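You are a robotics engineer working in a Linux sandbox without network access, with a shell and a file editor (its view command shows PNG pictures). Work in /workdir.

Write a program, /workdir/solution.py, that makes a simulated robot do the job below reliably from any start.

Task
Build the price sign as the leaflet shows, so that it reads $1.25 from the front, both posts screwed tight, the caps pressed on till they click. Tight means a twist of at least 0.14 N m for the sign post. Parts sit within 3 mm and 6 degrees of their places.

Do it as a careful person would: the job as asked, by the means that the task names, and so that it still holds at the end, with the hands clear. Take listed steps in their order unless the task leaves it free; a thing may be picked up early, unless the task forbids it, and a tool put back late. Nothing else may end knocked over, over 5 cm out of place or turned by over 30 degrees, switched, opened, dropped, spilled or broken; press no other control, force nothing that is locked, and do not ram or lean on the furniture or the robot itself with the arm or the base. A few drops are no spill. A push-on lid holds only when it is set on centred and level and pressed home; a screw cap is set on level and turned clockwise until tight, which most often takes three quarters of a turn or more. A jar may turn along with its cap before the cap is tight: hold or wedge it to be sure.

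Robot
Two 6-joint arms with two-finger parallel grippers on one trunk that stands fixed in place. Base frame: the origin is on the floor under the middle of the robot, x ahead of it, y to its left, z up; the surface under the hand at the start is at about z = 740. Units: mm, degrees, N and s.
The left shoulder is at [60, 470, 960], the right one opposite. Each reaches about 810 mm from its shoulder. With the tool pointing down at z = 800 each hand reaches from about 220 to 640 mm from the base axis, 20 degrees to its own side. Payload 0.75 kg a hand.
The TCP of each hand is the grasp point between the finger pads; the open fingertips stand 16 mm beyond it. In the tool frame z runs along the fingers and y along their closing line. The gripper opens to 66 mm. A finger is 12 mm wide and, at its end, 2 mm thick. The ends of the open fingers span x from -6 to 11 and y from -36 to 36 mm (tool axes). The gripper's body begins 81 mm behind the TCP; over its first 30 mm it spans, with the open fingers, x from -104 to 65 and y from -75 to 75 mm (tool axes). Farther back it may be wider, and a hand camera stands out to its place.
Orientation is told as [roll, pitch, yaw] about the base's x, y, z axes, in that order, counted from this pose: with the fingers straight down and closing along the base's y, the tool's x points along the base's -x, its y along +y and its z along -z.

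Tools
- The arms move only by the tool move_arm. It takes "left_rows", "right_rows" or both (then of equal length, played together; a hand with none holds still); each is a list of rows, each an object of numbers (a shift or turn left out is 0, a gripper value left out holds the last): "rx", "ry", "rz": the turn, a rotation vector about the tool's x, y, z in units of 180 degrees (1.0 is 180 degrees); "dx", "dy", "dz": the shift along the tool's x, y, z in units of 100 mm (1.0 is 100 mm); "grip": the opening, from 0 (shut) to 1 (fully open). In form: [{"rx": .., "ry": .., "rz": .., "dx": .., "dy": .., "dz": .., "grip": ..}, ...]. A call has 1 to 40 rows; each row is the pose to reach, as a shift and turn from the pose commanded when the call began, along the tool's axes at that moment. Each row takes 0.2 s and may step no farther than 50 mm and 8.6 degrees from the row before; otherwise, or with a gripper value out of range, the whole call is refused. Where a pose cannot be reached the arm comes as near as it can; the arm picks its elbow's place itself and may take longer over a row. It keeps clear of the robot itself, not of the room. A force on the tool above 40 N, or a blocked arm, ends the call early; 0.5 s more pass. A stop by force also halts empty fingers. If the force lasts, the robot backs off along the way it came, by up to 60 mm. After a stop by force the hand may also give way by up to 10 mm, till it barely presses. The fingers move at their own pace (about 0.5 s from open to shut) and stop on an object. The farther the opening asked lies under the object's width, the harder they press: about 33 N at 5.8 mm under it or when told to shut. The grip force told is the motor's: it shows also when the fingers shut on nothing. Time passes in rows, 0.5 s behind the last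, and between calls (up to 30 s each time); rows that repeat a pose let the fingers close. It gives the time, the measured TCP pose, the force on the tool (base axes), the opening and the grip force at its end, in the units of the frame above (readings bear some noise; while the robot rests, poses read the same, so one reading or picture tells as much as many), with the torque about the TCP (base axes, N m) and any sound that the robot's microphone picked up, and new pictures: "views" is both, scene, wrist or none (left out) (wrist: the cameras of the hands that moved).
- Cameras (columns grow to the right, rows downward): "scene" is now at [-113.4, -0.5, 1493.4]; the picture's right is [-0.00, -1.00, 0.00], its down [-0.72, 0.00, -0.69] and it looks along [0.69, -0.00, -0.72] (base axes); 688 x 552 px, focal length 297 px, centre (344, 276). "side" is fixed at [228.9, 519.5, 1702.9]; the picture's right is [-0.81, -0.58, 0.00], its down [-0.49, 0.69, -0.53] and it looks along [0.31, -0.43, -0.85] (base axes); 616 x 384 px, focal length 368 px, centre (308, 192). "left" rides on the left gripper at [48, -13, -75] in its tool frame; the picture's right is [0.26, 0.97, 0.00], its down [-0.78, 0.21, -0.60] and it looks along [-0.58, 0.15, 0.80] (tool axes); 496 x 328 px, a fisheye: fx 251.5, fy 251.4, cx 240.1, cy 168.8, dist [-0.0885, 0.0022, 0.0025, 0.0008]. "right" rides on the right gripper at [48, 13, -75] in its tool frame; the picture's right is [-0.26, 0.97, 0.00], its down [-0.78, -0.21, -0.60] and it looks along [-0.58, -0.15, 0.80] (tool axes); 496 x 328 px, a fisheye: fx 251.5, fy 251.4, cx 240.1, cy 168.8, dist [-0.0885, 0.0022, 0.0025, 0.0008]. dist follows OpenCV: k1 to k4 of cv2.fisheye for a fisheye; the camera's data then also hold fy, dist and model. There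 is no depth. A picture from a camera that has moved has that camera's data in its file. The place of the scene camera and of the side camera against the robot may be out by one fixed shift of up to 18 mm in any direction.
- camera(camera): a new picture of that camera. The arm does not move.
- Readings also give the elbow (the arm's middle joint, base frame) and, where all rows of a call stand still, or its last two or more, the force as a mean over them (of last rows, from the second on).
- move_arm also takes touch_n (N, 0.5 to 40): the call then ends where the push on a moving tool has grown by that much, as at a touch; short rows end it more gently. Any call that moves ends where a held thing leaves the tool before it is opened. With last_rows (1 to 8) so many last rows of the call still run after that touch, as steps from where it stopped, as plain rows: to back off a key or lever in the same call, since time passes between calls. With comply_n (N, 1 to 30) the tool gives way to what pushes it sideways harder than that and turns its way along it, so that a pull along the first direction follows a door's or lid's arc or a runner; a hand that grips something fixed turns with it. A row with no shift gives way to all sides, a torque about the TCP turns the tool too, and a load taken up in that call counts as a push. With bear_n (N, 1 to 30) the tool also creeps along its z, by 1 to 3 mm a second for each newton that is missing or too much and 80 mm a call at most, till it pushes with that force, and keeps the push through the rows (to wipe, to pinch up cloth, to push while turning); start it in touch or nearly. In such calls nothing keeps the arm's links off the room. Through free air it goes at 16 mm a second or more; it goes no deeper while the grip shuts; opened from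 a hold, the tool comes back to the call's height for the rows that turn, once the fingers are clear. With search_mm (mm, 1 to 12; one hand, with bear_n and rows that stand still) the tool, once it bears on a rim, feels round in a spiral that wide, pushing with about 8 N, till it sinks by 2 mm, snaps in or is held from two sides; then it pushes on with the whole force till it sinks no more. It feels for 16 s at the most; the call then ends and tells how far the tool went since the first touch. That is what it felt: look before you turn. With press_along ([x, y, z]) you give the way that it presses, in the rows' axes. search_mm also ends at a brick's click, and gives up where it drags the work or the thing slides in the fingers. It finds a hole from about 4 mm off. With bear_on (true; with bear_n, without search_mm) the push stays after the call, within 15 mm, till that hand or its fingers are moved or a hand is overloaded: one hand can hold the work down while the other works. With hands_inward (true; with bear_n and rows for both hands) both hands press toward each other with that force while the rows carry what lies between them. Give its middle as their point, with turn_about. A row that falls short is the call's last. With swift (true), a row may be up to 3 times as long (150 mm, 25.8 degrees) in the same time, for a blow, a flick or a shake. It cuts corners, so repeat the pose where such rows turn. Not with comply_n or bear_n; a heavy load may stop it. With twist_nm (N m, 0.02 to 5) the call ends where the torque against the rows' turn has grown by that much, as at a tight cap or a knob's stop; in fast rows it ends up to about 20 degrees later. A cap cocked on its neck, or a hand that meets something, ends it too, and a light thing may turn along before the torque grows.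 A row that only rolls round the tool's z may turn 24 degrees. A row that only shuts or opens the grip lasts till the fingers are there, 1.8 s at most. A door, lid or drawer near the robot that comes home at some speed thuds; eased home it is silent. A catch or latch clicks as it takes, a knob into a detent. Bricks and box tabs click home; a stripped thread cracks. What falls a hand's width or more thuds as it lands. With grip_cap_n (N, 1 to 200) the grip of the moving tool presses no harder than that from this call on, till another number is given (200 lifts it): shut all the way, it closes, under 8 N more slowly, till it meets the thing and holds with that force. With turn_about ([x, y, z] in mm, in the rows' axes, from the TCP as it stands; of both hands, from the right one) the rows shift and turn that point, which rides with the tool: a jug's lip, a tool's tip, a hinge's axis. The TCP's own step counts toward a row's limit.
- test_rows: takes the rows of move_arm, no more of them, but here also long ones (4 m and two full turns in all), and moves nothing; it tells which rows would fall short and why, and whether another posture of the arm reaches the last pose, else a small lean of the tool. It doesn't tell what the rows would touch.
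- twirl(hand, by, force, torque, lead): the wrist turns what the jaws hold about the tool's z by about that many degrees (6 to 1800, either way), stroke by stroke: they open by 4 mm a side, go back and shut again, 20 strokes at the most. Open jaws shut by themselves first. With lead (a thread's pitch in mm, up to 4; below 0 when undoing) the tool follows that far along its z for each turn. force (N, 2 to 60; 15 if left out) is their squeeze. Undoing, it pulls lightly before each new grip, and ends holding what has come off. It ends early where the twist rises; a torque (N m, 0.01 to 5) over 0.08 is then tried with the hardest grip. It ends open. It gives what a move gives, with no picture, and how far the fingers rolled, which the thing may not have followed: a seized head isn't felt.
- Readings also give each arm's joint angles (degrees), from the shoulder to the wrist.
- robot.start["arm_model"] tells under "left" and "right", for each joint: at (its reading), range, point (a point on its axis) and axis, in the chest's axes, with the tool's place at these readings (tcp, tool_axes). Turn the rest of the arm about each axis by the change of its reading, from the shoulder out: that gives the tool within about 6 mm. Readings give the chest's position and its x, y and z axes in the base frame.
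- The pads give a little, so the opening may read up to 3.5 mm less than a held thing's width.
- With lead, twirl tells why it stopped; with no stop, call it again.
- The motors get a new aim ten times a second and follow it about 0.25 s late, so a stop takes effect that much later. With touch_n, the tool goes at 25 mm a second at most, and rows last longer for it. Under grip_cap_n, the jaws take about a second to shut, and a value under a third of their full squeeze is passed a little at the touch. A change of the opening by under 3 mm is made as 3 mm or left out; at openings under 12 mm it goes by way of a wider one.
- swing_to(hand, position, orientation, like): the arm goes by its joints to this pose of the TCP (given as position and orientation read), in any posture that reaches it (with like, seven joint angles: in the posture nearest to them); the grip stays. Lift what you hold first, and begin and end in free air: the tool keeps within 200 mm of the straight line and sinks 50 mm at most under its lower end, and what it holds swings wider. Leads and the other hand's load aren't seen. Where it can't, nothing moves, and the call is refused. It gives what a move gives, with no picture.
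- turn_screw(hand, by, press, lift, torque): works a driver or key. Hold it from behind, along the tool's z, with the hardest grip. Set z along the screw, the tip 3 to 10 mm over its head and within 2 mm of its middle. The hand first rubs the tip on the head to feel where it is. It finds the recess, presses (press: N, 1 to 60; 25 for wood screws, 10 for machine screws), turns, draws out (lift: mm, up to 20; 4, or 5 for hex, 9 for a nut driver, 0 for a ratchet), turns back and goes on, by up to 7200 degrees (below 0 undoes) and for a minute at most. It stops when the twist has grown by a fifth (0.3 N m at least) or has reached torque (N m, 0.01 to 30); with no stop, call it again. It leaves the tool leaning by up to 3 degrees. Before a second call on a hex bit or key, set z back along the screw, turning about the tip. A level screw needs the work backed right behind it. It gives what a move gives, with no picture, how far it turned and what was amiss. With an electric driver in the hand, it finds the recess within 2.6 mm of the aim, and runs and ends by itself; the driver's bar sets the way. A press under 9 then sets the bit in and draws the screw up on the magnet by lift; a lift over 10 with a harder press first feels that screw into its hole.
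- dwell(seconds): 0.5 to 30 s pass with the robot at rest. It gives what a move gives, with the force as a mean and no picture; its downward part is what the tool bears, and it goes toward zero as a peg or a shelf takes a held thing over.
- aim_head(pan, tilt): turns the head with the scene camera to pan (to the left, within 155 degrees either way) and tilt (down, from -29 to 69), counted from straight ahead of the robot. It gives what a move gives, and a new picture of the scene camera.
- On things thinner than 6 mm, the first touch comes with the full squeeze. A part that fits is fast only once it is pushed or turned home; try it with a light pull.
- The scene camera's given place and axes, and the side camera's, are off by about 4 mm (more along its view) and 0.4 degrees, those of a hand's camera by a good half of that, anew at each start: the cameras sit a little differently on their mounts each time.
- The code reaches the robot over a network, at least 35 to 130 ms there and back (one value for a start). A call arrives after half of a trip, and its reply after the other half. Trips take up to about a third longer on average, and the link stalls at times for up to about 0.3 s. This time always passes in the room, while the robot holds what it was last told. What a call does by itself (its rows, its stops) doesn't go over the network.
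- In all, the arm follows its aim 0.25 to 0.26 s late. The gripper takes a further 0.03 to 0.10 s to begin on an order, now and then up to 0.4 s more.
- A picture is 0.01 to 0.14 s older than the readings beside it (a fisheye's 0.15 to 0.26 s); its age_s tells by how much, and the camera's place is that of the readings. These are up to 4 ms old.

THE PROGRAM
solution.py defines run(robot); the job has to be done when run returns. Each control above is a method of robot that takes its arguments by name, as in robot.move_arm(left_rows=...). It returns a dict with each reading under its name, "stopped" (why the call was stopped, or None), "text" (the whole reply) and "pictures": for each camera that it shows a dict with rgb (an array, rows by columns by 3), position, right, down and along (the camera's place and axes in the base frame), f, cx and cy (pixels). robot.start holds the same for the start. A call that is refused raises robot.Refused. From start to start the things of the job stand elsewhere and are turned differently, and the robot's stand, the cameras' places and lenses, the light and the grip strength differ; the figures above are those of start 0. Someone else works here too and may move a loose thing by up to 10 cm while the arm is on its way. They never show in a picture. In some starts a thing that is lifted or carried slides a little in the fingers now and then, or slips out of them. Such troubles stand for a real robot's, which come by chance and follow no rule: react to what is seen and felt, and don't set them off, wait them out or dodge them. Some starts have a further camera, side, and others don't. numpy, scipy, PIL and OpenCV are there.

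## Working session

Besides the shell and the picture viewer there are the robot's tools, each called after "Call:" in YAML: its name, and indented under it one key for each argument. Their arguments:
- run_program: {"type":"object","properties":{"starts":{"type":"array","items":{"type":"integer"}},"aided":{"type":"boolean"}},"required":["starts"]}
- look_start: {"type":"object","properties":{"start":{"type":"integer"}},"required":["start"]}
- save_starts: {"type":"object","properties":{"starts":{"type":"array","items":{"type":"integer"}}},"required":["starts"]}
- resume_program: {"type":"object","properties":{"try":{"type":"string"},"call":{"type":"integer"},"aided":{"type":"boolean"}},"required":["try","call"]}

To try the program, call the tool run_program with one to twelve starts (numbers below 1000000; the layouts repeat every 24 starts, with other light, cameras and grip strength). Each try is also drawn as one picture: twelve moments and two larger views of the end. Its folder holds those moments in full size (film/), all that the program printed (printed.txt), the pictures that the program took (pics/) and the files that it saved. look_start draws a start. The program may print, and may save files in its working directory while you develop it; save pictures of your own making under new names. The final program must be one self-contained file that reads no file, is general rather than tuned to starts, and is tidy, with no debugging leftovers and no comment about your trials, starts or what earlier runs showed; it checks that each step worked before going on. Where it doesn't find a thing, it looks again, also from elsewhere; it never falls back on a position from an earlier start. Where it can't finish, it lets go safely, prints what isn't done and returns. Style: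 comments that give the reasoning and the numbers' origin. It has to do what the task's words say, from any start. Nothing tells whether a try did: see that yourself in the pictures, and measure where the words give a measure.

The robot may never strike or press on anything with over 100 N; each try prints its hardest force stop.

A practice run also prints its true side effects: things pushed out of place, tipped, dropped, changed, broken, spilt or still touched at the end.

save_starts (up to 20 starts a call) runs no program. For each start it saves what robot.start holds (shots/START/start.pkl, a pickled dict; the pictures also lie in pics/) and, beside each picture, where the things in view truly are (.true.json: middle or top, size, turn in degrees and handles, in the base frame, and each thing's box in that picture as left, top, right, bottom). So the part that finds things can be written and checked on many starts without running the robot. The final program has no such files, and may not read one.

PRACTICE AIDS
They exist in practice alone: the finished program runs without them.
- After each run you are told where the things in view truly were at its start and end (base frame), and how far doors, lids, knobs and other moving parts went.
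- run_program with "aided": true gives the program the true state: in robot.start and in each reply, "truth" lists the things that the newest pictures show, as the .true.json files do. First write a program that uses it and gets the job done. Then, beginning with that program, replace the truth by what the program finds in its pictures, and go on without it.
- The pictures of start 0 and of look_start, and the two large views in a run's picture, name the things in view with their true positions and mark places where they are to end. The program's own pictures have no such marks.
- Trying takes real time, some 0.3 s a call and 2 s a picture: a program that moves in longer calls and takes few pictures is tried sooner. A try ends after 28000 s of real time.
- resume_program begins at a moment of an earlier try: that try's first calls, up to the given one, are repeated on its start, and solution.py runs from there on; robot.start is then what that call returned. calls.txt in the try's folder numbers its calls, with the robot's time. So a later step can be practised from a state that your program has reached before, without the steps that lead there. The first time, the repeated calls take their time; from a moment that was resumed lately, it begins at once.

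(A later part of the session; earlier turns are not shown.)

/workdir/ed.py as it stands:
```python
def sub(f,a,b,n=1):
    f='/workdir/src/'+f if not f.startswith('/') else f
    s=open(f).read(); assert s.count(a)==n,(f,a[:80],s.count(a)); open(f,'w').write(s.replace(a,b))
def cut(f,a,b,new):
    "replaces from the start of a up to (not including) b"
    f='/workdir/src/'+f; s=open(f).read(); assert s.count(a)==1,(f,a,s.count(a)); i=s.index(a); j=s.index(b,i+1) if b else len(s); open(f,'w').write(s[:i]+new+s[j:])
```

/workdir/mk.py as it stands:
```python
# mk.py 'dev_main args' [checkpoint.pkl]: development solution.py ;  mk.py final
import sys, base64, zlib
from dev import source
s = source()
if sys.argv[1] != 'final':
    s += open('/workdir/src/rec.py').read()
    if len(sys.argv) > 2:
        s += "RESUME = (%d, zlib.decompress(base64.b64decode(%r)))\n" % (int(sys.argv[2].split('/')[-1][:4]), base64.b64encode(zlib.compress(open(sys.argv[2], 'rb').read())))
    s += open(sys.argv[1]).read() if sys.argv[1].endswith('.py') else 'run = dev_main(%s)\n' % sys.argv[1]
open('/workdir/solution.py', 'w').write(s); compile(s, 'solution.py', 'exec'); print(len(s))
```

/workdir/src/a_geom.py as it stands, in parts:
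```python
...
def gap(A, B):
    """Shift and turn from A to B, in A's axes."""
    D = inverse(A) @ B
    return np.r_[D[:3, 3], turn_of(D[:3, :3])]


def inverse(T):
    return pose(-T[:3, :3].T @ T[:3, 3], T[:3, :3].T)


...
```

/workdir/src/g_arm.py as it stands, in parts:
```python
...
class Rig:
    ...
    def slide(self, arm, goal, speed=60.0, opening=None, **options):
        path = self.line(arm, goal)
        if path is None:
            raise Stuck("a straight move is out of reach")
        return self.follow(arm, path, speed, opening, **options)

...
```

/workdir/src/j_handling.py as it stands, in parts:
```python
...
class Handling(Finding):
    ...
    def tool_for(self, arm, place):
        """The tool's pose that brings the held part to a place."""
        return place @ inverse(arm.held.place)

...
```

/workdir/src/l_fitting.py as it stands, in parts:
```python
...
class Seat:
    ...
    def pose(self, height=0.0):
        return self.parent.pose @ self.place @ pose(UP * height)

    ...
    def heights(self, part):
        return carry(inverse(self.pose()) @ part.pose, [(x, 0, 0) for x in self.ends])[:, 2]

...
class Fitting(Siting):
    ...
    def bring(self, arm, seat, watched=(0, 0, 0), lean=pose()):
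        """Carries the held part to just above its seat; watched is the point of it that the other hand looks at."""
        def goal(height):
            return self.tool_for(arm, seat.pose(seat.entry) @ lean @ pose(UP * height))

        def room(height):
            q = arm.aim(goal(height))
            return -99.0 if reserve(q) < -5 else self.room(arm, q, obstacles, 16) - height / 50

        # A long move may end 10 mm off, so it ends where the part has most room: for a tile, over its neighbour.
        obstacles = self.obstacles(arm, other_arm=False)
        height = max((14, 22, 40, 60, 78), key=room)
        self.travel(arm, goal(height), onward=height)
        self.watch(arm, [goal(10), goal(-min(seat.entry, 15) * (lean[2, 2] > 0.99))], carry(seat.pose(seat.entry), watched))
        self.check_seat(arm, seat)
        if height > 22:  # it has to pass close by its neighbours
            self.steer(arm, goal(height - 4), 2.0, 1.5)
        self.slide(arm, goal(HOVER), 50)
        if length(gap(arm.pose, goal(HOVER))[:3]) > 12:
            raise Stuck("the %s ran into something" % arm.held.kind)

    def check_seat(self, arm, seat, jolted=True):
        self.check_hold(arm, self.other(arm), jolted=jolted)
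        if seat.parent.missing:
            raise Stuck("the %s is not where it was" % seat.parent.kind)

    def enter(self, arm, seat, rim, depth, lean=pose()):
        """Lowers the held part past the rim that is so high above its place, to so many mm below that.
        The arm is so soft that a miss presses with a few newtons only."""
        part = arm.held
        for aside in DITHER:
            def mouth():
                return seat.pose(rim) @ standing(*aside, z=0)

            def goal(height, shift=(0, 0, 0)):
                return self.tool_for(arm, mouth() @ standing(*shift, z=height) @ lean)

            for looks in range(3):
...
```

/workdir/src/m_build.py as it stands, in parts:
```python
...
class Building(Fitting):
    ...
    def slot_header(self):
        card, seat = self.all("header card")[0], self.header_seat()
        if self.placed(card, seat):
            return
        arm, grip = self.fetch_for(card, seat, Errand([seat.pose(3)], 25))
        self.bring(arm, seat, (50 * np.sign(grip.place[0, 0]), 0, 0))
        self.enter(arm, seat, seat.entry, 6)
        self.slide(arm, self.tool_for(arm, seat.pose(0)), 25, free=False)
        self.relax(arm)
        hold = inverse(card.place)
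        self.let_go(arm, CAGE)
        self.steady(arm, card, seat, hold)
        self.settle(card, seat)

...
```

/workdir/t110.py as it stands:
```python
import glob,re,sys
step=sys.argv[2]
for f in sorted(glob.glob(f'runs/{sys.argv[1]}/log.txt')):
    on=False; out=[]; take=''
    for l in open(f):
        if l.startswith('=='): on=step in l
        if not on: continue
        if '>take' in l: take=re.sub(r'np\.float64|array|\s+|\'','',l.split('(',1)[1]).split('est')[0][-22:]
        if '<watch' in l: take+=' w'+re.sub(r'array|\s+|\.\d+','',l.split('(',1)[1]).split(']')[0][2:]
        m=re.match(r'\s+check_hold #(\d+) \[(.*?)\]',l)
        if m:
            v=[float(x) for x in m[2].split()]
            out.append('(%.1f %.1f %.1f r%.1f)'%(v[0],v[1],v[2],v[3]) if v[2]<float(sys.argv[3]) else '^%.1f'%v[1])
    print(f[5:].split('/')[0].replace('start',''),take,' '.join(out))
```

```bash
cd /workdir && cat > e200.py <<'E'
from ed import sub, cut
sub('l_fitting.py','''    def enter(self, arm, seat, rim, depth, lean=pose()):
        """Lowers the held part past the rim that is so high above its place, to so many mm below that.
        The arm is so soft that a miss presses with a few newtons only."""
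''','''    def enter(self, arm, seat, rim, depth, lean=pose(), deeper=0.0):
        """Lowers the held part past the rim that is so high above its place, to so many mm below that.
        The arm is so soft that a miss presses with a few newtons only. From above, a part that stands before the
        mouth looks much like one that is a little way in; with deeper, it has to prove it by going on that far."""
''')
sub('l_fitting.py','''                self.check_seat(arm, seat)
                miss = gap(mouth(), part.pose @ inverse(lean))
''','''                self.check_seat(arm, seat)
                if depth < deeper and seat.heights(part).max() < rim - depth / 2:
                    depth = deeper
                    self.slide(arm, goal(-depth), 25, free=False)
                    self.check_seat(arm, seat)
                miss = gap(mouth(), part.pose @ inverse(lean))
''')
sub('m_build.py','''        self.enter(arm, seat, seat.entry, 6)
        self.slide(arm, self.tool_for(arm, seat.pose(0)), 25, free=False)
''','''        self.enter(arm, seat, seat.entry, 6, deeper=seat.entry)
''')
E
python e200.py && python mk.py 'limit=2600,tries=6'
```

```text
156349
```

Call:
run_program:
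  starts: [150,156,157,158,159,160,161,162,163,164,165,166]
  aided: true

```text
start 150: the program ran to its end; ended at 1206 s after 632 calls; force stops 0; side effects: none; picture: runs/033_start150/film.png
truly, at the start (base frame, mm): sign base middle [402.0, 177.0, 755.0], turned -27.0 degrees; tile rail middle [374.0, -11.0, 750.0], turned -9.0 degrees; five tile middle [588.0, -62.0, 780.0], turned -90.0 degrees; dollar tile middle [588.0, -166.0, 780.0], turned -90.0 degrees; point tile middle [588.0, -218.0, 780.0], turned -90.0 degrees; two tile middle [653.0, -88.0, 812.0], turned -90.0 degrees; one tile middle [653.0, -192.0, 812.0], turned -90.0 degrees; grooved rail middle [636.0, 136.0, 751.0], turned -88.0 degrees; red header card middle [660.0, 420.0, 786.0], turned -90.0 degrees; white foot card middle [616.0, 420.0, 767.0], turned -90.0 degrees; sign post middle [558.0, 341.0, 813.0], turned 103.0 degrees; sign post middle [460.0, 410.0, 813.0], turned 124.0 degrees; post cap middle [360.0, 371.0, 751.0], turned 77.0 degrees; post cap middle [482.0, 539.0, 751.0], turned 49.0 degrees; divider middle [513.0, -535.0, 773.0], turned 0.0 degrees; divider middle [513.0, -495.0, 773.0], turned 0.0 degrees
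truly, at the end (base frame, mm): sign base middle [357.0, 129.0, 755.0], turned -28.0 degrees; tile rail middle [411.0, 69.0, 767.0], turned -34.0 degrees; five tile middle [588.0, -62.0, 780.0], turned -90.0 degrees; dollar tile middle [283.0, 137.0, 759.0], turned -12.0 degrees; point tile middle [342.0, 4.0, 776.0], turned -74.0 degrees; two tile middle [653.0, -88.0, 812.0], turned -90.0 degrees; one tile middle [267.0, 134.0, 766.0], turned -32.0 degrees; grooved rail middle [302.0, -15.0, 751.0], turned -60.0 degrees; red header card middle [660.0, 420.0, 786.0], turned -90.0 degrees; white foot card middle [616.0, 420.0, 767.0], turned -90.0 degrees; sign post middle [459.0, 83.0, 829.0], turned -137.0 degrees; sign post middle [262.0, 188.0, 829.0], turned -127.0 degrees; post cap middle [360.0, 371.0, 751.0], turned 77.0 degrees; post cap middle [482.0, 539.0, 751.0], turned 49.0 degrees; divider middle [513.0, -415.0, 773.0], turned 0.0 degrees; divider middle [513.0, -455.0, 773.0], turned 0.0 degrees
t=1205.4 the tile rail: the left arm was stopped: stopped in row 4 (left hand): the held thing left; the tile rail: the tile rail is not where it was; the tile rail: the tile rail is not where it was; the tile rail: the tile rail is not where it was; the tile rail: the tile rail is not where it was; the tile rail: the tile rail is not where it was; FAILED the tile rail; the tile '$': the tile is not where it was; the tile '$': the tile is not where it was; the tile '$': the tile is not where it was; the tile '$': the tile is not where it was; the tile '$': the tile is not where it was; the tile '$': the tile is not where it was; FAILED the tile '$'; the tile '1': the tile is not where it was; the tile '1': the tile is not where it was; the tile '1': the tile is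 not where it was; the tile '1': the tile is not where it was; the tile '1': the tile is not where it was; the tile '1': the tile is not where it was; FAILED the tile '1'; the tile '.': a straight move is out of reach; the tile '.': no free path for the right arm; the tile '.': no free path for the right arm; the tile '.': no free path for the right arm; the tile '.': no free path for the right arm; the tile '.': no free path for the right arm; FAILED the tile '.'

start 156: the program ran to its end; ended at 1445 s after 911 calls; force stops 0; side effects: none; picture: runs/033_start156/film.png
truly, at the start (base frame, mm): sign base middle [457.0, 70.0, 755.0], turned 177.0 degrees; tile rail middle [420.0, -272.0, 750.0], turned -64.0 degrees; five tile middle [588.0, -162.0, 780.0], turned -90.0 degrees; dollar tile middle [588.0, -266.0, 780.0], turned -90.0 degrees; point tile middle [588.0, -318.0, 780.0], turned -90.0 degrees; two tile middle [653.0, -188.0, 812.0], turned -90.0 degrees; one tile middle [653.0, -292.0, 812.0], turned -90.0 degrees; grooved rail middle [534.0, -259.0, 751.0], turned -86.0 degrees; red header card middle [660.0, 320.0, 786.0], turned -90.0 degrees; white foot card middle [616.0, 320.0, 767.0], turned -90.0 degrees; sign post middle [394.0, 259.0, 813.0], turned 57.0 degrees; sign post middle [559.0, 235.0, 813.0], turned 89.0 degrees; post cap middle [379.0, 376.0, 751.0], turned 83.0 degrees; post cap middle [463.0, 457.0, 751.0], turned 114.0 degrees; three tile middle [588.0, -214.0, 780.0], turned -90.0 degrees; seven tile middle [653.0, -240.0, 812.0], turned -90.0 degrees
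truly, at the end (base frame, mm): sign base middle [337.0, 120.0, 755.0], turned -27.0 degrees; tile rail middle [340.0, 126.0, 806.0], turned 153.0 degrees; five tile middle [405.0, 93.0, 838.0], turned -27.0 degrees; dollar tile middle [274.0, 160.0, 838.0], turned -27.0 degrees; point tile middle [340.0, 126.0, 838.0], turned -27.0 degrees; two tile middle [368.0, 112.0, 838.0], turned -27.0 degrees; one tile middle [310.0, 141.0, 838.0], turned -27.0 degrees; grooved rail middle [340.0, 126.0, 880.0], turned 153.0 degrees; red header card middle [340.0, 125.0, 921.0], turned -27.0 degrees; white foot card middle [322.0, 91.0, 767.0], turned -27.0 degrees; sign post middle [440.0, 76.0, 829.0], turned -157.0 degrees; sign post middle [241.0, 177.0, 829.0], turned -136.0 degrees; post cap middle [440.0, 76.0, 903.0], turned 87.0 degrees; post cap middle [241.0, 177.0, 903.0], turned 57.0 degrees; divider middle [513.0, -515.0, 773.0], turned 0.0 degrees; divider middle [513.0, -555.0, 773.0], turned 0.0 degrees
t=1445.4

start 157: the program ran to its end; ended at 1356 s after 834 calls; force stops 0; side effects: none; picture: runs/033_start157/film.png
truly, at the start (base frame, mm): sign base middle [410.0, 70.0, 755.0], turned 80.0 degrees; tile rail middle [385.0, -263.0, 750.0], turned 73.0 degrees; five tile middle [588.0, -162.0, 780.0], turned -90.0 degrees; dollar tile middle [588.0, -266.0, 780.0], turned -90.0 degrees; point tile middle [588.0, -318.0, 780.0], turned -90.0 degrees; two tile middle [653.0, -188.0, 812.0], turned -90.0 degrees; one tile middle [653.0, -292.0, 812.0], turned -90.0 degrees; grooved rail middle [472.0, -224.0, 751.0], turned -94.0 degrees; red header card middle [660.0, 320.0, 786.0], turned -90.0 degrees; white foot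 card middle [616.0, 320.0, 767.0], turned -90.0 degrees; sign post middle [396.0, 251.0, 813.0], turned 71.0 degrees; sign post middle [552.0, 291.0, 813.0], turned 85.0 degrees; post cap middle [360.0, 302.0, 751.0], turned 114.0 degrees; post cap middle [583.0, 342.0, 751.0], turned 124.0 degrees; divider middle [513.0, -635.0, 773.0], turned 0.0 degrees; divider middle [513.0, -595.0, 773.0], turned 0.0 degrees
truly, at the end (base frame, mm): sign base middle [365.0, 106.0, 755.0], turned -17.0 degrees; tile rail middle [367.0, 114.0, 806.0], turned 163.0 degrees; five tile middle [438.0, 93.0, 838.0], turned -17.0 degrees; dollar tile middle [295.0, 135.0, 838.0], turned -17.0 degrees; point tile middle [367.0, 114.0, 838.0], turned -17.0 degrees; two tile middle [398.0, 105.0, 838.0], turned -17.0 degrees; one tile middle [335.0, 124.0, 838.0], turned -16.0 degrees; grooved rail middle [367.0, 113.0, 880.0], turned -17.0 degrees; red header card middle [367.0, 112.0, 921.0], turned -17.0 degrees; white foot card middle [355.0, 76.0, 767.0], turned -17.0 degrees; sign post middle [475.0, 82.0, 829.0], turned -146.0 degrees; sign post middle [260.0, 146.0, 829.0], turned -178.0 degrees; post cap middle [475.0, 82.0, 903.0], turned 101.0 degrees; post cap middle [260.0, 146.0, 903.0], turned 77.0 degrees; divider middle [513.0, -515.0, 773.0], turned 0.0 degrees; divider middle [513.0, -555.0, 773.0], turned 0.0 degrees
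t=1356.4 the header card: a straight move is out of reach

start 158: the program ran to its end; ended at 1212 s after 758 calls; force stops 0; side effects: none; picture: runs/033_start158/film.png
truly, at the start (base frame, mm): sign base middle [511.0, 88.0, 755.0], turned -9.0 degrees; tile rail middle [284.0, -102.0, 750.0], turned 95.0 degrees; five tile middle [588.0, -112.0, 780.0], turned -90.0 degrees; dollar tile middle [588.0, -216.0, 780.0], turned -90.0 degrees; point tile middle [588.0, -268.0, 780.0], turned -90.0 degrees; two tile middle [653.0, -138.0, 812.0], turned -90.0 degrees; one tile middle [653.0, -242.0, 812.0], turned -90.0 degrees; grooved rail middle [410.0, -192.0, 751.0], turned 66.0 degrees; red header card middle [660.0, 370.0, 786.0], turned -90.0 degrees; white foot card middle [616.0, 370.0, 767.0], turned -90.0 degrees; sign post middle [394.0, 254.0, 813.0], turned 88.0 degrees; sign post middle [463.0, 280.0, 813.0], turned 101.0 degrees; post cap middle [402.0, 379.0, 751.0], turned 94.0 degrees; post cap middle [388.0, 463.0, 751.0], turned -23.0 degrees; three tile middle [588.0, -164.0, 780.0], turned -90.0 degrees; seven tile middle [653.0, -190.0, 812.0], turned -90.0 degrees
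truly, at the end (base frame, mm): sign base middle [346.0, 101.0, 755.0], turned -28.0 degrees; tile rail middle [349.0, 107.0, 806.0], turned 152.0 degrees; five tile middle [415.0, 72.0, 838.0], turned -28.0 degrees; dollar tile middle [283.0, 141.0, 838.0], turned -28.0 degrees; point tile middle [349.0, 107.0, 838.0], turned -27.0 degrees; two tile middle [378.0, 92.0, 838.0], turned -28.0 degrees; one tile middle [320.0, 122.0, 838.0], turned -27.0 degrees; grooved rail middle [350.0, 107.0, 880.0], turned -28.0 degrees; red header card middle [349.0, 106.0, 921.0], turned -28.0 degrees; white foot card middle [331.0, 72.0, 767.0], turned -28.0 degrees; sign post middle [449.0, 55.0, 829.0], turned -46.0 degrees; sign post middle [251.0, 160.0, 829.0], turned -132.0 degrees; post cap middle [449.0, 55.0, 903.0], turned -85.0 degrees; post cap middle [251.0, 160.0, 903.0], turned -81.0 degrees; divider middle [513.0, -465.0, 773.0], turned 0.0 degrees; divider middle [513.0, -505.0, 773.0], turned 0.0 degrees
t=1211.5

start 159: the program ran to its end; ended at 1408 s after 862 calls; force stops 0; side effects: none; picture: runs/033_start159/film.png
truly, at the start (base frame, mm): sign base middle [480.0, 81.0, 755.0], turned 142.0 degrees; tile rail middle [360.0, -224.0, 750.0], turned -29.0 degrees; five tile middle [588.0, -162.0, 780.0], turned -90.0 degrees; dollar tile middle [588.0, -266.0, 780.0], turned -90.0 degrees; point tile middle [588.0, -318.0, 780.0], turned -90.0 degrees; two tile middle [653.0, -188.0, 812.0], turned -90.0 degrees; one tile middle [653.0, -292.0, 812.0], turned -90.0 degrees; grooved rail middle [537.0, -186.0, 751.0], turned -94.0 degrees; red header card middle [660.0, 320.0, 786.0], turned -90.0 degrees; white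 foot card middle [616.0, 320.0, 767.0], turned -90.0 degrees; sign post middle [425.0, 255.0, 813.0], turned 88.0 degrees; sign post middle [494.0, 252.0, 813.0], turned 91.0 degrees; post cap middle [516.0, 420.0, 751.0], turned -140.0 degrees; post cap middle [361.0, 520.0, 751.0], turned 138.0 degrees; three tile middle [588.0, -214.0, 780.0], turned -90.0 degrees; seven tile middle [653.0, -240.0, 812.0], turned -90.0 degrees
truly, at the end (base frame, mm): sign base middle [355.0, 115.0, 755.0], turned -19.0 degrees; tile rail middle [357.0, 121.0, 806.0], turned 161.0 degrees; five tile middle [427.0, 97.0, 838.0], turned -19.0 degrees; dollar tile middle [287.0, 145.0, 838.0], turned -19.0 degrees; point tile middle [357.0, 121.0, 838.0], turned -19.0 degrees; two tile middle [387.0, 110.0, 838.0], turned -19.0 degrees; one tile middle [326.0, 132.0, 838.0], turned -19.0 degrees; grooved rail middle [357.0, 121.0, 880.0], turned -19.0 degrees; red header card middle [357.0, 120.0, 921.0], turned -19.0 degrees; white foot card middle [345.0, 84.0, 767.0], turned -19.0 degrees; sign post middle [463.0, 85.0, 829.0], turned -164.0 degrees; sign post middle [252.0, 158.0, 829.0], turned -141.0 degrees; post cap middle [463.0, 85.0, 903.0], turned 51.0 degrees; post cap middle [252.0, 158.0, 903.0], turned 88.0 degrees; divider middle [513.0, -515.0, 773.0], turned 0.0 degrees; divider middle [513.0, -555.0, 773.0], turned 0.0 degrees
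t=1407.6

start 160: the program ran to its end; ended at 1333 s after 832 calls; force stops 0; side effects: none; picture: runs/033_start160/film.png
truly, at the start (base frame, mm): sign base middle [398.0, 155.0, 755.0], turned 176.0 degrees; tile rail middle [448.0, -61.0, 750.0], turned 73.0 degrees; five tile middle [588.0, -162.0, 780.0], turned -90.0 degrees; dollar tile middle [588.0, -266.0, 780.0], turned -90.0 degrees; point tile middle [588.0, -318.0, 780.0], turned -90.0 degrees; two tile middle [653.0, -188.0, 812.0], turned -90.0 degrees; one tile middle [653.0, -292.0, 812.0], turned -90.0 degrees; grooved rail middle [516.0, -337.0, 751.0], turned 110.0 degrees; red header card middle [660.0, 320.0, 786.0], turned -90.0 degrees; white foot card middle [616.0, 320.0, 767.0], turned -90.0 degrees; sign post middle [422.0, 246.0, 813.0], turned 125.0 degrees; sign post middle [480.0, 342.0, 813.0], turned 86.0 degrees; post cap middle [580.0, 426.0, 751.0], turned -134.0 degrees; post cap middle [504.0, 472.0, 751.0], turned 71.0 degrees; three tile middle [588.0, -214.0, 780.0], turned -90.0 degrees; seven tile middle [653.0, -240.0, 812.0], turned -90.0 degrees
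truly, at the end (base frame, mm): sign base middle [339.0, 113.0, 755.0], turned -30.0 degrees; tile rail middle [342.0, 119.0, 806.0], turned 150.0 degrees; five tile middle [406.0, 82.0, 838.0], turned -30.0 degrees; dollar tile middle [278.0, 157.0, 838.0], turned -30.0 degrees; point tile middle [342.0, 119.0, 838.0], turned -30.0 degrees; two tile middle [370.0, 103.0, 838.0], turned -30.0 degrees; one tile middle [313.0, 136.0, 838.0], turned -30.0 degrees; grooved rail middle [343.0, 119.0, 880.0], turned -30.0 degrees; red header card middle [343.0, 119.0, 921.0], turned -30.0 degrees; white foot card middle [323.0, 84.0, 767.0], turned -30.0 degrees; sign post middle [440.0, 63.0, 829.0], turned -31.0 degrees; sign post middle [246.0, 175.0, 829.0], turned -164.0 degrees; post cap middle [246.0, 175.0, 903.0], turned -164.0 degrees; post cap middle [440.0, 63.0, 903.0], turned -109.0 degrees; divider middle [513.0, -515.0, 773.0], turned 0.0 degrees; divider middle [513.0, -555.0, 773.0], turned 0.0 degrees
t=1332.8

start 161: the program ran to its end; ended at 1306 s after 785 calls; force stops 0; side effects: none; picture: runs/033_start161/film.png
truly, at the start (base frame, mm): sign base middle [465.0, 44.0, 755.0], turned -77.0 degrees; tile rail middle [526.0, -290.0, 750.0], turned -79.0 degrees; five tile middle [588.0, -162.0, 780.0], turned -90.0 degrees; dollar tile middle [588.0, -266.0, 780.0], turned -90.0 degrees; point tile middle [588.0, -318.0, 780.0], turned -90.0 degrees; two tile middle [653.0, -188.0, 812.0], turned -90.0 degrees; one tile middle [653.0, -292.0, 812.0], turned -90.0 degrees; grooved rail middle [383.0, -227.0, 751.0], turned -57.0 degrees; red header card middle [660.0, 320.0, 786.0], turned -90.0 degrees; white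 foot card middle [616.0, 320.0, 767.0], turned -90.0 degrees; sign post middle [544.0, 294.0, 813.0], turned 121.0 degrees; sign post middle [538.0, 225.0, 813.0], turned 111.0 degrees; post cap middle [416.0, 313.0, 751.0], turned -178.0 degrees; post cap middle [504.0, 379.0, 751.0], turned -143.0 degrees; three tile middle [588.0, -214.0, 780.0], turned -90.0 degrees; seven tile middle [653.0, -240.0, 812.0], turned -90.0 degrees
truly, at the end (base frame, mm): sign base middle [357.0, 122.0, 755.0], turned -28.0 degrees; tile rail middle [359.0, 129.0, 806.0], turned 152.0 degrees; five tile middle [424.0, 94.0, 838.0], turned -28.0 degrees; dollar tile middle [294.0, 163.0, 838.0], turned -28.0 degrees; point tile middle [359.0, 128.0, 838.0], turned -28.0 degrees; two tile middle [388.0, 113.0, 838.0], turned -28.0 degrees; one tile middle [330.0, 144.0, 838.0], turned -28.0 degrees; grooved rail middle [360.0, 129.0, 880.0], turned 152.0 degrees; red header card middle [360.0, 129.0, 921.0], turned -28.0 degrees; white foot card middle [341.0, 94.0, 767.0], turned -28.0 degrees; sign post middle [261.0, 182.0, 829.0], turned -106.0 degrees; sign post middle [459.0, 76.0, 829.0], turned 134.0 degrees; post cap middle [459.0, 76.0, 903.0], turned -177.0 degrees; post cap middle [261.0, 181.0, 903.0], turned 156.0 degrees; divider middle [513.0, -515.0, 773.0], turned 0.0 degrees; divider middle [513.0, -555.0, 773.0], turned 0.0 degrees
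t=1305.6

start 162: the program ran to its end; ended at 1727 s after 1063 calls; force stops 0; side effects: none; picture: runs/033_start162/film.png
truly, at the start (base frame, mm): sign base middle [592.0, 65.0, 755.0], turned 113.0 degrees; tile rail middle [485.0, -279.0, 750.0], turned -76.0 degrees; five tile middle [588.0, -162.0, 780.0], turned -90.0 degrees; dollar tile middle [588.0, -266.0, 780.0], turned -90.0 degrees; point tile middle [588.0, -318.0, 780.0], turned -90.0 degrees; two tile middle [653.0, -188.0, 812.0], turned -90.0 degrees; one tile middle [653.0, -292.0, 812.0], turned -90.0 degrees; grooved rail middle [346.0, -134.0, 751.0], turned -106.0 degrees; red header card middle [660.0, 320.0, 786.0], turned -90.0 degrees; white foot card middle [616.0, 320.0, 767.0], turned -90.0 degrees; sign post middle [404.0, 183.0, 813.0], turned 123.0 degrees; sign post middle [417.0, 272.0, 813.0], turned 119.0 degrees; post cap middle [451.0, 354.0, 751.0], turned 106.0 degrees; post cap middle [394.0, 483.0, 751.0], turned -130.0 degrees; divider middle [513.0, -635.0, 773.0], turned 0.0 degrees; slotted shelf base middle [565.0, -810.0, 748.0], turned -90.0 degrees
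truly, at the end (base frame, mm): sign base middle [346.0, 105.0, 755.0], turned -22.0 degrees; tile rail middle [348.0, 112.0, 806.0], turned 158.0 degrees; five tile middle [417.0, 84.0, 838.0], turned -22.0 degrees; dollar tile middle [279.0, 138.0, 838.0], turned -21.0 degrees; point tile middle [348.0, 111.0, 838.0], turned -22.0 degrees; two tile middle [378.0, 100.0, 838.0], turned -22.0 degrees; one tile middle [318.0, 123.0, 838.0], turned -22.0 degrees; grooved rail middle [349.0, 112.0, 880.0], turned 158.0 degrees; red header card middle [349.0, 111.0, 921.0], turned -21.0 degrees; white foot card middle [334.0, 75.0, 767.0], turned -22.0 degrees; sign post middle [453.0, 71.0, 829.0], turned 7.0 degrees; sign post middle [245.0, 153.0, 829.0], turned -119.0 degrees; post cap middle [453.0, 71.0, 903.0], turned 85.0 degrees; post cap middle [245.0, 153.0, 903.0], turned 179.0 degrees; divider middle [513.0, -515.0, 773.0], turned 0.0 degrees; divider middle [513.0, -555.0, 773.0], turned 0.0 degrees
t=1727.3 bringing the base within reach: the base is not where it was

start 163: the program ran to its end; ended at 1439 s after 858 calls; force stops 0; side effects: none; picture: runs/033_start163/film.png
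truly, at the start (base frame, mm): sign base middle [423.0, 99.0, 755.0], turned 164.0 degrees; tile rail middle [585.0, -61.0, 750.0], turned -8.0 degrees; five tile middle [588.0, -162.0, 780.0], turned -90.0 degrees; dollar tile middle [588.0, -266.0, 780.0], turned -90.0 degrees; point tile middle [588.0, -318.0, 780.0], turned -90.0 degrees; two tile middle [653.0, -188.0, 812.0], turned -90.0 degrees; one tile middle [653.0, -292.0, 812.0], turned -90.0 degrees; grooved rail middle [408.0, -171.0, 751.0], turned -91.0 degrees; red header card middle [660.0, 320.0, 786.0], turned -90.0 degrees; white foot card middle [616.0, 320.0, 767.0], turned -90.0 degrees; sign post middle [389.0, 253.0, 813.0], turned 80.0 degrees; sign post middle [380.0, 313.0, 813.0], turned 114.0 degrees; post cap middle [575.0, 319.0, 751.0], turned 66.0 degrees; post cap middle [600.0, 494.0, 751.0], turned 10.0 degrees; divider middle [513.0, -635.0, 773.0], turned 0.0 degrees; divider middle [513.0, -595.0, 773.0], turned 0.0 degrees
truly, at the end (base frame, mm): sign base middle [351.0, 121.0, 755.0], turned -24.0 degrees; tile rail middle [353.0, 127.0, 806.0], turned 156.0 degrees; five tile middle [420.0, 97.0, 838.0], turned -24.0 degrees; dollar tile middle [286.0, 157.0, 838.0], turned -24.0 degrees; point tile middle [354.0, 127.0, 838.0], turned -24.0 degrees; two tile middle [383.0, 114.0, 838.0], turned -24.0 degrees; one tile middle [323.0, 141.0, 838.0], turned -24.0 degrees; grooved rail middle [354.0, 127.0, 880.0], turned 156.0 degrees; red header card middle [355.0, 127.0, 921.0], turned -24.0 degrees; white foot card middle [338.0, 91.0, 767.0], turned -24.0 degrees; sign post middle [456.0, 81.0, 829.0], turned 109.0 degrees; sign post middle [252.0, 174.0,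 829.0], turned -110.0 degrees; post cap middle [456.0, 81.0, 903.0], turned 42.0 degrees; post cap middle [252.0, 174.0, 903.0], turned -44.0 degrees; divider middle [513.0, -515.0, 773.0], turned 0.0 degrees; divider middle [513.0, -555.0, 773.0], turned 0.0 degrees
t=1439.3

start 164: the program ran to its end; ended at 1340 s after 825 calls; force stops 0; side effects: none; picture: runs/033_start164/film.png
truly, at the start (base frame, mm): sign base middle [407.0, 86.0, 755.0], turned 29.0 degrees; tile rail middle [357.0, -244.0, 750.0], turned 53.0 degrees; five tile middle [588.0, -162.0, 780.0], turned -90.0 degrees; dollar tile middle [588.0, -266.0, 780.0], turned -90.0 degrees; point tile middle [588.0, -318.0, 780.0], turned -90.0 degrees; two tile middle [653.0, -188.0, 812.0], turned -90.0 degrees; one tile middle [653.0, -292.0, 812.0], turned -90.0 degrees; grooved rail middle [504.0, -179.0, 751.0], turned -82.0 degrees; red header card middle [660.0, 320.0, 786.0], turned -90.0 degrees; white foot card middle [616.0, 320.0, 767.0], turned -90.0 degrees; sign post middle [511.0, 228.0, 813.0], turned 103.0 degrees; sign post middle [409.0, 233.0, 813.0], turned 74.0 degrees; post cap middle [427.0, 284.0, 751.0], turned 107.0 degrees; post cap middle [496.0, 302.0, 751.0], turned 127.0 degrees; divider middle [513.0, -635.0, 773.0], turned 0.0 degrees; slotted shelf base middle [565.0, -810.0, 748.0], turned -90.0 degrees
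truly, at the end (base frame, mm): sign base middle [337.0, 119.0, 755.0], turned -21.0 degrees; tile rail middle [339.0, 126.0, 806.0], turned -21.0 degrees; five tile middle [409.0, 99.0, 838.0], turned -20.0 degrees; dollar tile middle [270.0, 152.0, 838.0], turned -21.0 degrees; point tile middle [339.0, 126.0, 838.0], turned -20.0 degrees; two tile middle [370.0, 114.0, 838.0], turned -21.0 degrees; one tile middle [308.0, 138.0, 838.0], turned -21.0 degrees; grooved rail middle [340.0, 126.0, 880.0], turned 159.0 degrees; red header card middle [341.0, 125.0, 921.0], turned -21.0 degrees; white foot card middle [326.0, 88.0, 767.0], turned -21.0 degrees; sign post middle [235.0, 165.0, 829.0], turned -127.0 degrees; sign post middle [445.0, 86.0, 829.0], turned -144.0 degrees; post cap middle [445.0, 86.0, 903.0], turned 86.0 degrees; post cap middle [235.0, 165.0, 903.0], turned 105.0 degrees; divider middle [513.0, -515.0, 773.0], turned 0.0 degrees; divider middle [513.0, -555.0, 773.0], turned 0.0 degrees
t=1339.5

start 165: the program ran to its end; ended at 1315 s after 804 calls; force stops 0; side effects: none; picture: runs/033_start165/film.png
truly, at the start (base frame, mm): sign base middle [460.0, 68.0, 755.0], turned -128.0 degrees; tile rail middle [466.0, -277.0, 750.0], turned -94.0 degrees; five tile middle [588.0, -162.0, 780.0], turned -90.0 degrees; dollar tile middle [588.0, -266.0, 780.0], turned -90.0 degrees; point tile middle [588.0, -318.0, 780.0], turned -90.0 degrees; two tile middle [653.0, -188.0, 812.0], turned -90.0 degrees; one tile middle [653.0, -292.0, 812.0], turned -90.0 degrees; grooved rail middle [534.0, -256.0, 751.0], turned -94.0 degrees; red header card middle [660.0, 320.0, 786.0], turned -90.0 degrees; white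 foot card middle [616.0, 320.0, 767.0], turned -90.0 degrees; sign post middle [444.0, 263.0, 813.0], turned 87.0 degrees; sign post middle [512.0, 345.0, 813.0], turned 72.0 degrees; post cap middle [336.0, 231.0, 751.0], turned 86.0 degrees; post cap middle [392.0, 514.0, 751.0], turned 115.0 degrees; divider middle [513.0, -635.0, 773.0], turned 0.0 degrees; slotted shelf base middle [565.0, -810.0, 748.0], turned -90.0 degrees
truly, at the end (base frame, mm): sign base middle [339.0, 119.0, 755.0], turned -32.0 degrees; tile rail middle [342.0, 125.0, 806.0], turned 148.0 degrees; five tile middle [405.0, 86.0, 838.0], turned -32.0 degrees; dollar tile middle [279.0, 164.0, 838.0], turned -32.0 degrees; point tile middle [342.0, 125.0, 838.0], turned -32.0 degrees; two tile middle [369.0, 108.0, 838.0], turned -32.0 degrees; one tile middle [313.0, 143.0, 838.0], turned -32.0 degrees; grooved rail middle [343.0, 126.0, 880.0], turned -32.0 degrees; red header card middle [344.0, 126.0, 921.0], turned -32.0 degrees; white foot card middle [321.0, 92.0, 767.0], turned -32.0 degrees; sign post middle [438.0, 66.0, 829.0], turned -161.0 degrees; sign post middle [248.0, 185.0, 829.0], turned 161.0 degrees; post cap middle [438.0, 66.0, 903.0], turned -36.0 degrees; post cap middle [248.0, 185.0, 903.0], turned 55.0 degrees; divider middle [513.0, -515.0, 773.0], turned 0.0 degrees; divider middle [513.0, -555.0, 773.0], turned 0.0 degrees
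t=1314.6

start 166: the program ran to its end; ended at 1258 s after 774 calls; force stops 0; side effects: none; picture: runs/033_start166/film.png
truly, at the start (base frame, mm): sign base middle [467.0, 43.0, 755.0], turned 18.0 degrees; tile rail middle [369.0, -224.0, 750.0], turned 98.0 degrees; five tile middle [588.0, -162.0, 780.0], turned -90.0 degrees; dollar tile middle [588.0, -266.0, 780.0], turned -90.0 degrees; point tile middle [588.0, -318.0, 780.0], turned -90.0 degrees; two tile middle [653.0, -188.0, 812.0], turned -90.0 degrees; one tile middle [653.0, -292.0, 812.0], turned -90.0 degrees; grooved rail middle [484.0, -284.0, 751.0], turned 99.0 degrees; red header card middle [660.0, 320.0, 786.0], turned -90.0 degrees; white foot card middle [616.0, 320.0, 767.0], turned -90.0 degrees; sign post middle [583.0, 227.0, 813.0], turned 51.0 degrees; sign post middle [406.0, 259.0, 813.0], turned 97.0 degrees; post cap middle [571.0, 373.0, 751.0], turned 104.0 degrees; post cap middle [455.0, 431.0, 751.0], turned 56.0 degrees
truly, at the end (base frame, mm): sign base middle [350.0, 125.0, 755.0], turned -21.0 degrees; tile rail middle [352.0, 132.0, 806.0], turned -21.0 degrees; five tile middle [420.0, 105.0, 838.0], turned -21.0 degrees; dollar tile middle [282.0, 158.0, 838.0], turned -21.0 degrees; point tile middle [352.0, 131.0, 838.0], turned -21.0 degrees; two tile middle [382.0, 120.0, 838.0], turned -21.0 degrees; one tile middle [321.0, 143.0, 838.0], turned -21.0 degrees; grooved rail middle [352.0, 132.0, 880.0], turned -21.0 degrees; red header card middle [352.0, 131.0, 921.0], turned -21.0 degrees; white foot card middle [337.0, 95.0, 767.0], turned -21.0 degrees; sign post middle [248.0, 172.0, 829.0], turned 85.0 degrees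; sign post middle [457.0, 92.0, 829.0], turned -96.0 degrees; post cap middle [248.0, 172.0, 903.0], turned 52.0 degrees; post cap middle [457.0, 92.0, 903.0], turned 6.0 degrees; divider middle [513.0, -515.0, 773.0], turned 0.0 degrees; divider middle [513.0, -555.0, 773.0], turned 0.0 degrees
t=1258.0
```

```bash
cd /workdir && cp bak/final032.py solution.py; grep -H '^!!' runs/033_*/log.txt | cut -c6-220; python t110.py '033_*' 'the header card' 14.5
```

```text
033_start150/log.txt:!! #292 t=484.1 the tile rail: the left arm was stopped: stopped in row 4 (left hand): the held thing left the tool; the commanded pose is now the measured one @ hang_rail bring travel
033_start150/log.txt:!! #342 t=587.6 the tile rail: the tile rail is not where it was @ hang_rail settle is_home confirm
033_start150/log.txt:!! #352 t=607.3 the tile rail: the tile rail is not where it was @ hang_rail placed is_home confirm
033_start150/log.txt:!! #361 t=615.8 the tile rail: the tile rail is not where it was @ hang_rail placed is_home confirm
033_start150/log.txt:!! #370 t=624.2 the tile rail: the tile rail is not where it was @ hang_rail placed is_home confirm
033_start150/log.txt:!! #379 t=632.8 the tile rail: the tile rail is not where it was @ hang_rail placed is_home confirm
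033_start150/log.txt:!! #445 t=746.9 the tile '$': the tile is not where it was @ slot_tile settle is_home confirm
033_start150/log.txt:!! #454 t=764.4 the tile '$': the tile is not where it was @ slot_tile placed is_home confirm
033_start150/log.txt:!! #463 t=778.5 the tile '$': the tile is not where it was @ slot_tile placed is_home confirm
033_start150/log.txt:!! #472 t=792.2 the tile '$': the tile is not where it was @ slot_tile placed is_home confirm
033_start150/log.txt:!! #481 t=806.0 the tile '$': the tile is not where it was @ slot_tile placed is_home confirm
033_start150/log.txt:!! #490 t=819.7 the tile '$': the tile is not where it was @ slot_tile placed is_home confirm
033_start150/log.txt:!! #525 t=881.0 the tile '1': the tile is not where it was @ slot_tile settle is_home confirm
033_start150/log.txt:!! #535 t=901.8 the tile '1': the tile is not where it was @ slot_tile placed is_home confirm
033_start150/log.txt:!! #544 t=912.6 the tile '1': the tile is not where it was @ slot_tile placed is_home confirm
033_start150/log.txt:!! #553 t=924.1 the tile '1': the tile is not where it was @ slot_tile placed is_home confirm
033_start150/log.txt:!! #562 t=935.2 the tile '1': the tile is not where it was @ slot_tile placed is_home confirm
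033_start150/log.txt:!! #571 t=946.4 the tile '1': the tile is not where it was @ slot_tile placed is_home confirm
033_start150/log.txt:!! #591 t=981.1 the tile '.': a straight move is out of reach @ slot_tile bring steer slide
033_start150/log.txt:!! #598 t=1016.3 the tile '.': no free path for the right arm @ slot_tile bring travel
033_start150/log.txt:!! #604 t=1051.7 the tile '.': no free path for the right arm @ slot_tile bring travel
033_start150/log.txt:!! #610 t=1087.0 the tile '.': no free path for the right arm @ slot_tile bring travel
033_start150/log.txt:!! #615 t=1120.8 the tile '.': no free path for the right arm @ slot_tile bring travel
033_start150/log.txt:!! #620 t=1154.7 the tile '.': no free path for the right arm @ slot_tile bring travel
033_start157/log.txt:!! #734 t=1203.5 the header card: a straight move is out of reach @ slot_header fetch_for fetch take close_in slide
033_start162/log.txt:!! #298 t=467.0 bringing the base within reach: the base is not where it was @ <lambda> place_base pull confirm
033_150  
033_156 ([0.,0.,71.]),180,-30, w-1,-79,84 ^-0.5 (0.9 -1.8 9.3 r-0.1) (-1.6 1.9 1.3 r0.3) (0.1 0.3 0.6 r0.2)
033_157 rd,([0.,0.,71.]),0,30, w29,-117,101 ^-0.5 ^0.7 (-0.0 1.1 4.8 r-0.0) (0.8 0.1 0.5 r-0.1)
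033_158 rd,([0.,0.,71.]),0,15, w43,-156,133 (0.5 1.9 14.3 r-0.1) ^1.4 (0.1 1.8 4.6 r0.3) (0.3 1.9 0.6 r0.2)
033_159 rd,([0.,0.,71.]),0,30, w-1,-123,102 ^2.8 (1.0 0.8 7.2 r0.1) (0.6 0.6 7.0 r-0.0) (-1.3 1.1 1.7 r0.6)
033_160 ([0.,0.,71.]),180,-30, w-20,-74,87 ^1.5 (-0.5 0.6 3.6 r0.1) (0.0 -0.2 0.9 r-0.0)
033_161 rd,([0.,0.,71.]),0,30, w0,-121,102 ^0.5 (-0.2 1.2 3.6 r0.5) (-0.1 0.2 0.6 r0.2)
033_162 ([0.,0.,71.]),180,-30, w4,-79,83 ^2.2 ^1.4 (0.3 -1.4 9.3 r-0.2) (-1.3 1.4 2.9 r0.1) (0.3 -0.2 0.8 r-0.1)
033_163 ([0.,0.,71.]),180,-30, w-1,-78,87 ^2.0 ^-0.6 (0.4 -1.1 9.3 r-0.1) (-1.5 1.6 3.3 r-0.0) (0.4 0.3 0.9 r-0.0)
033_164 -25.,0.,71.]),180,-30, w-2,-44,74 ^1.5 (0.6 -0.3 2.5 r0.5) (0.8 -1.3 1.4 r0.1)
033_165 rd,([0.,0.,71.]),0,30, w-0,-122,101. (-1.6 2.3 13.2 r0.6) ^-0.4 (0.4 0.8 5.2 r0.1) (0.8 0.7 0.7 r-0.1)
033_166 rd,([0.,0.,71.]),0,30, w0,-122,101 ^1.0 (1.1 -0.4 7.6 r0.0) (0.4 -0.5 2.5 r0.2)
```

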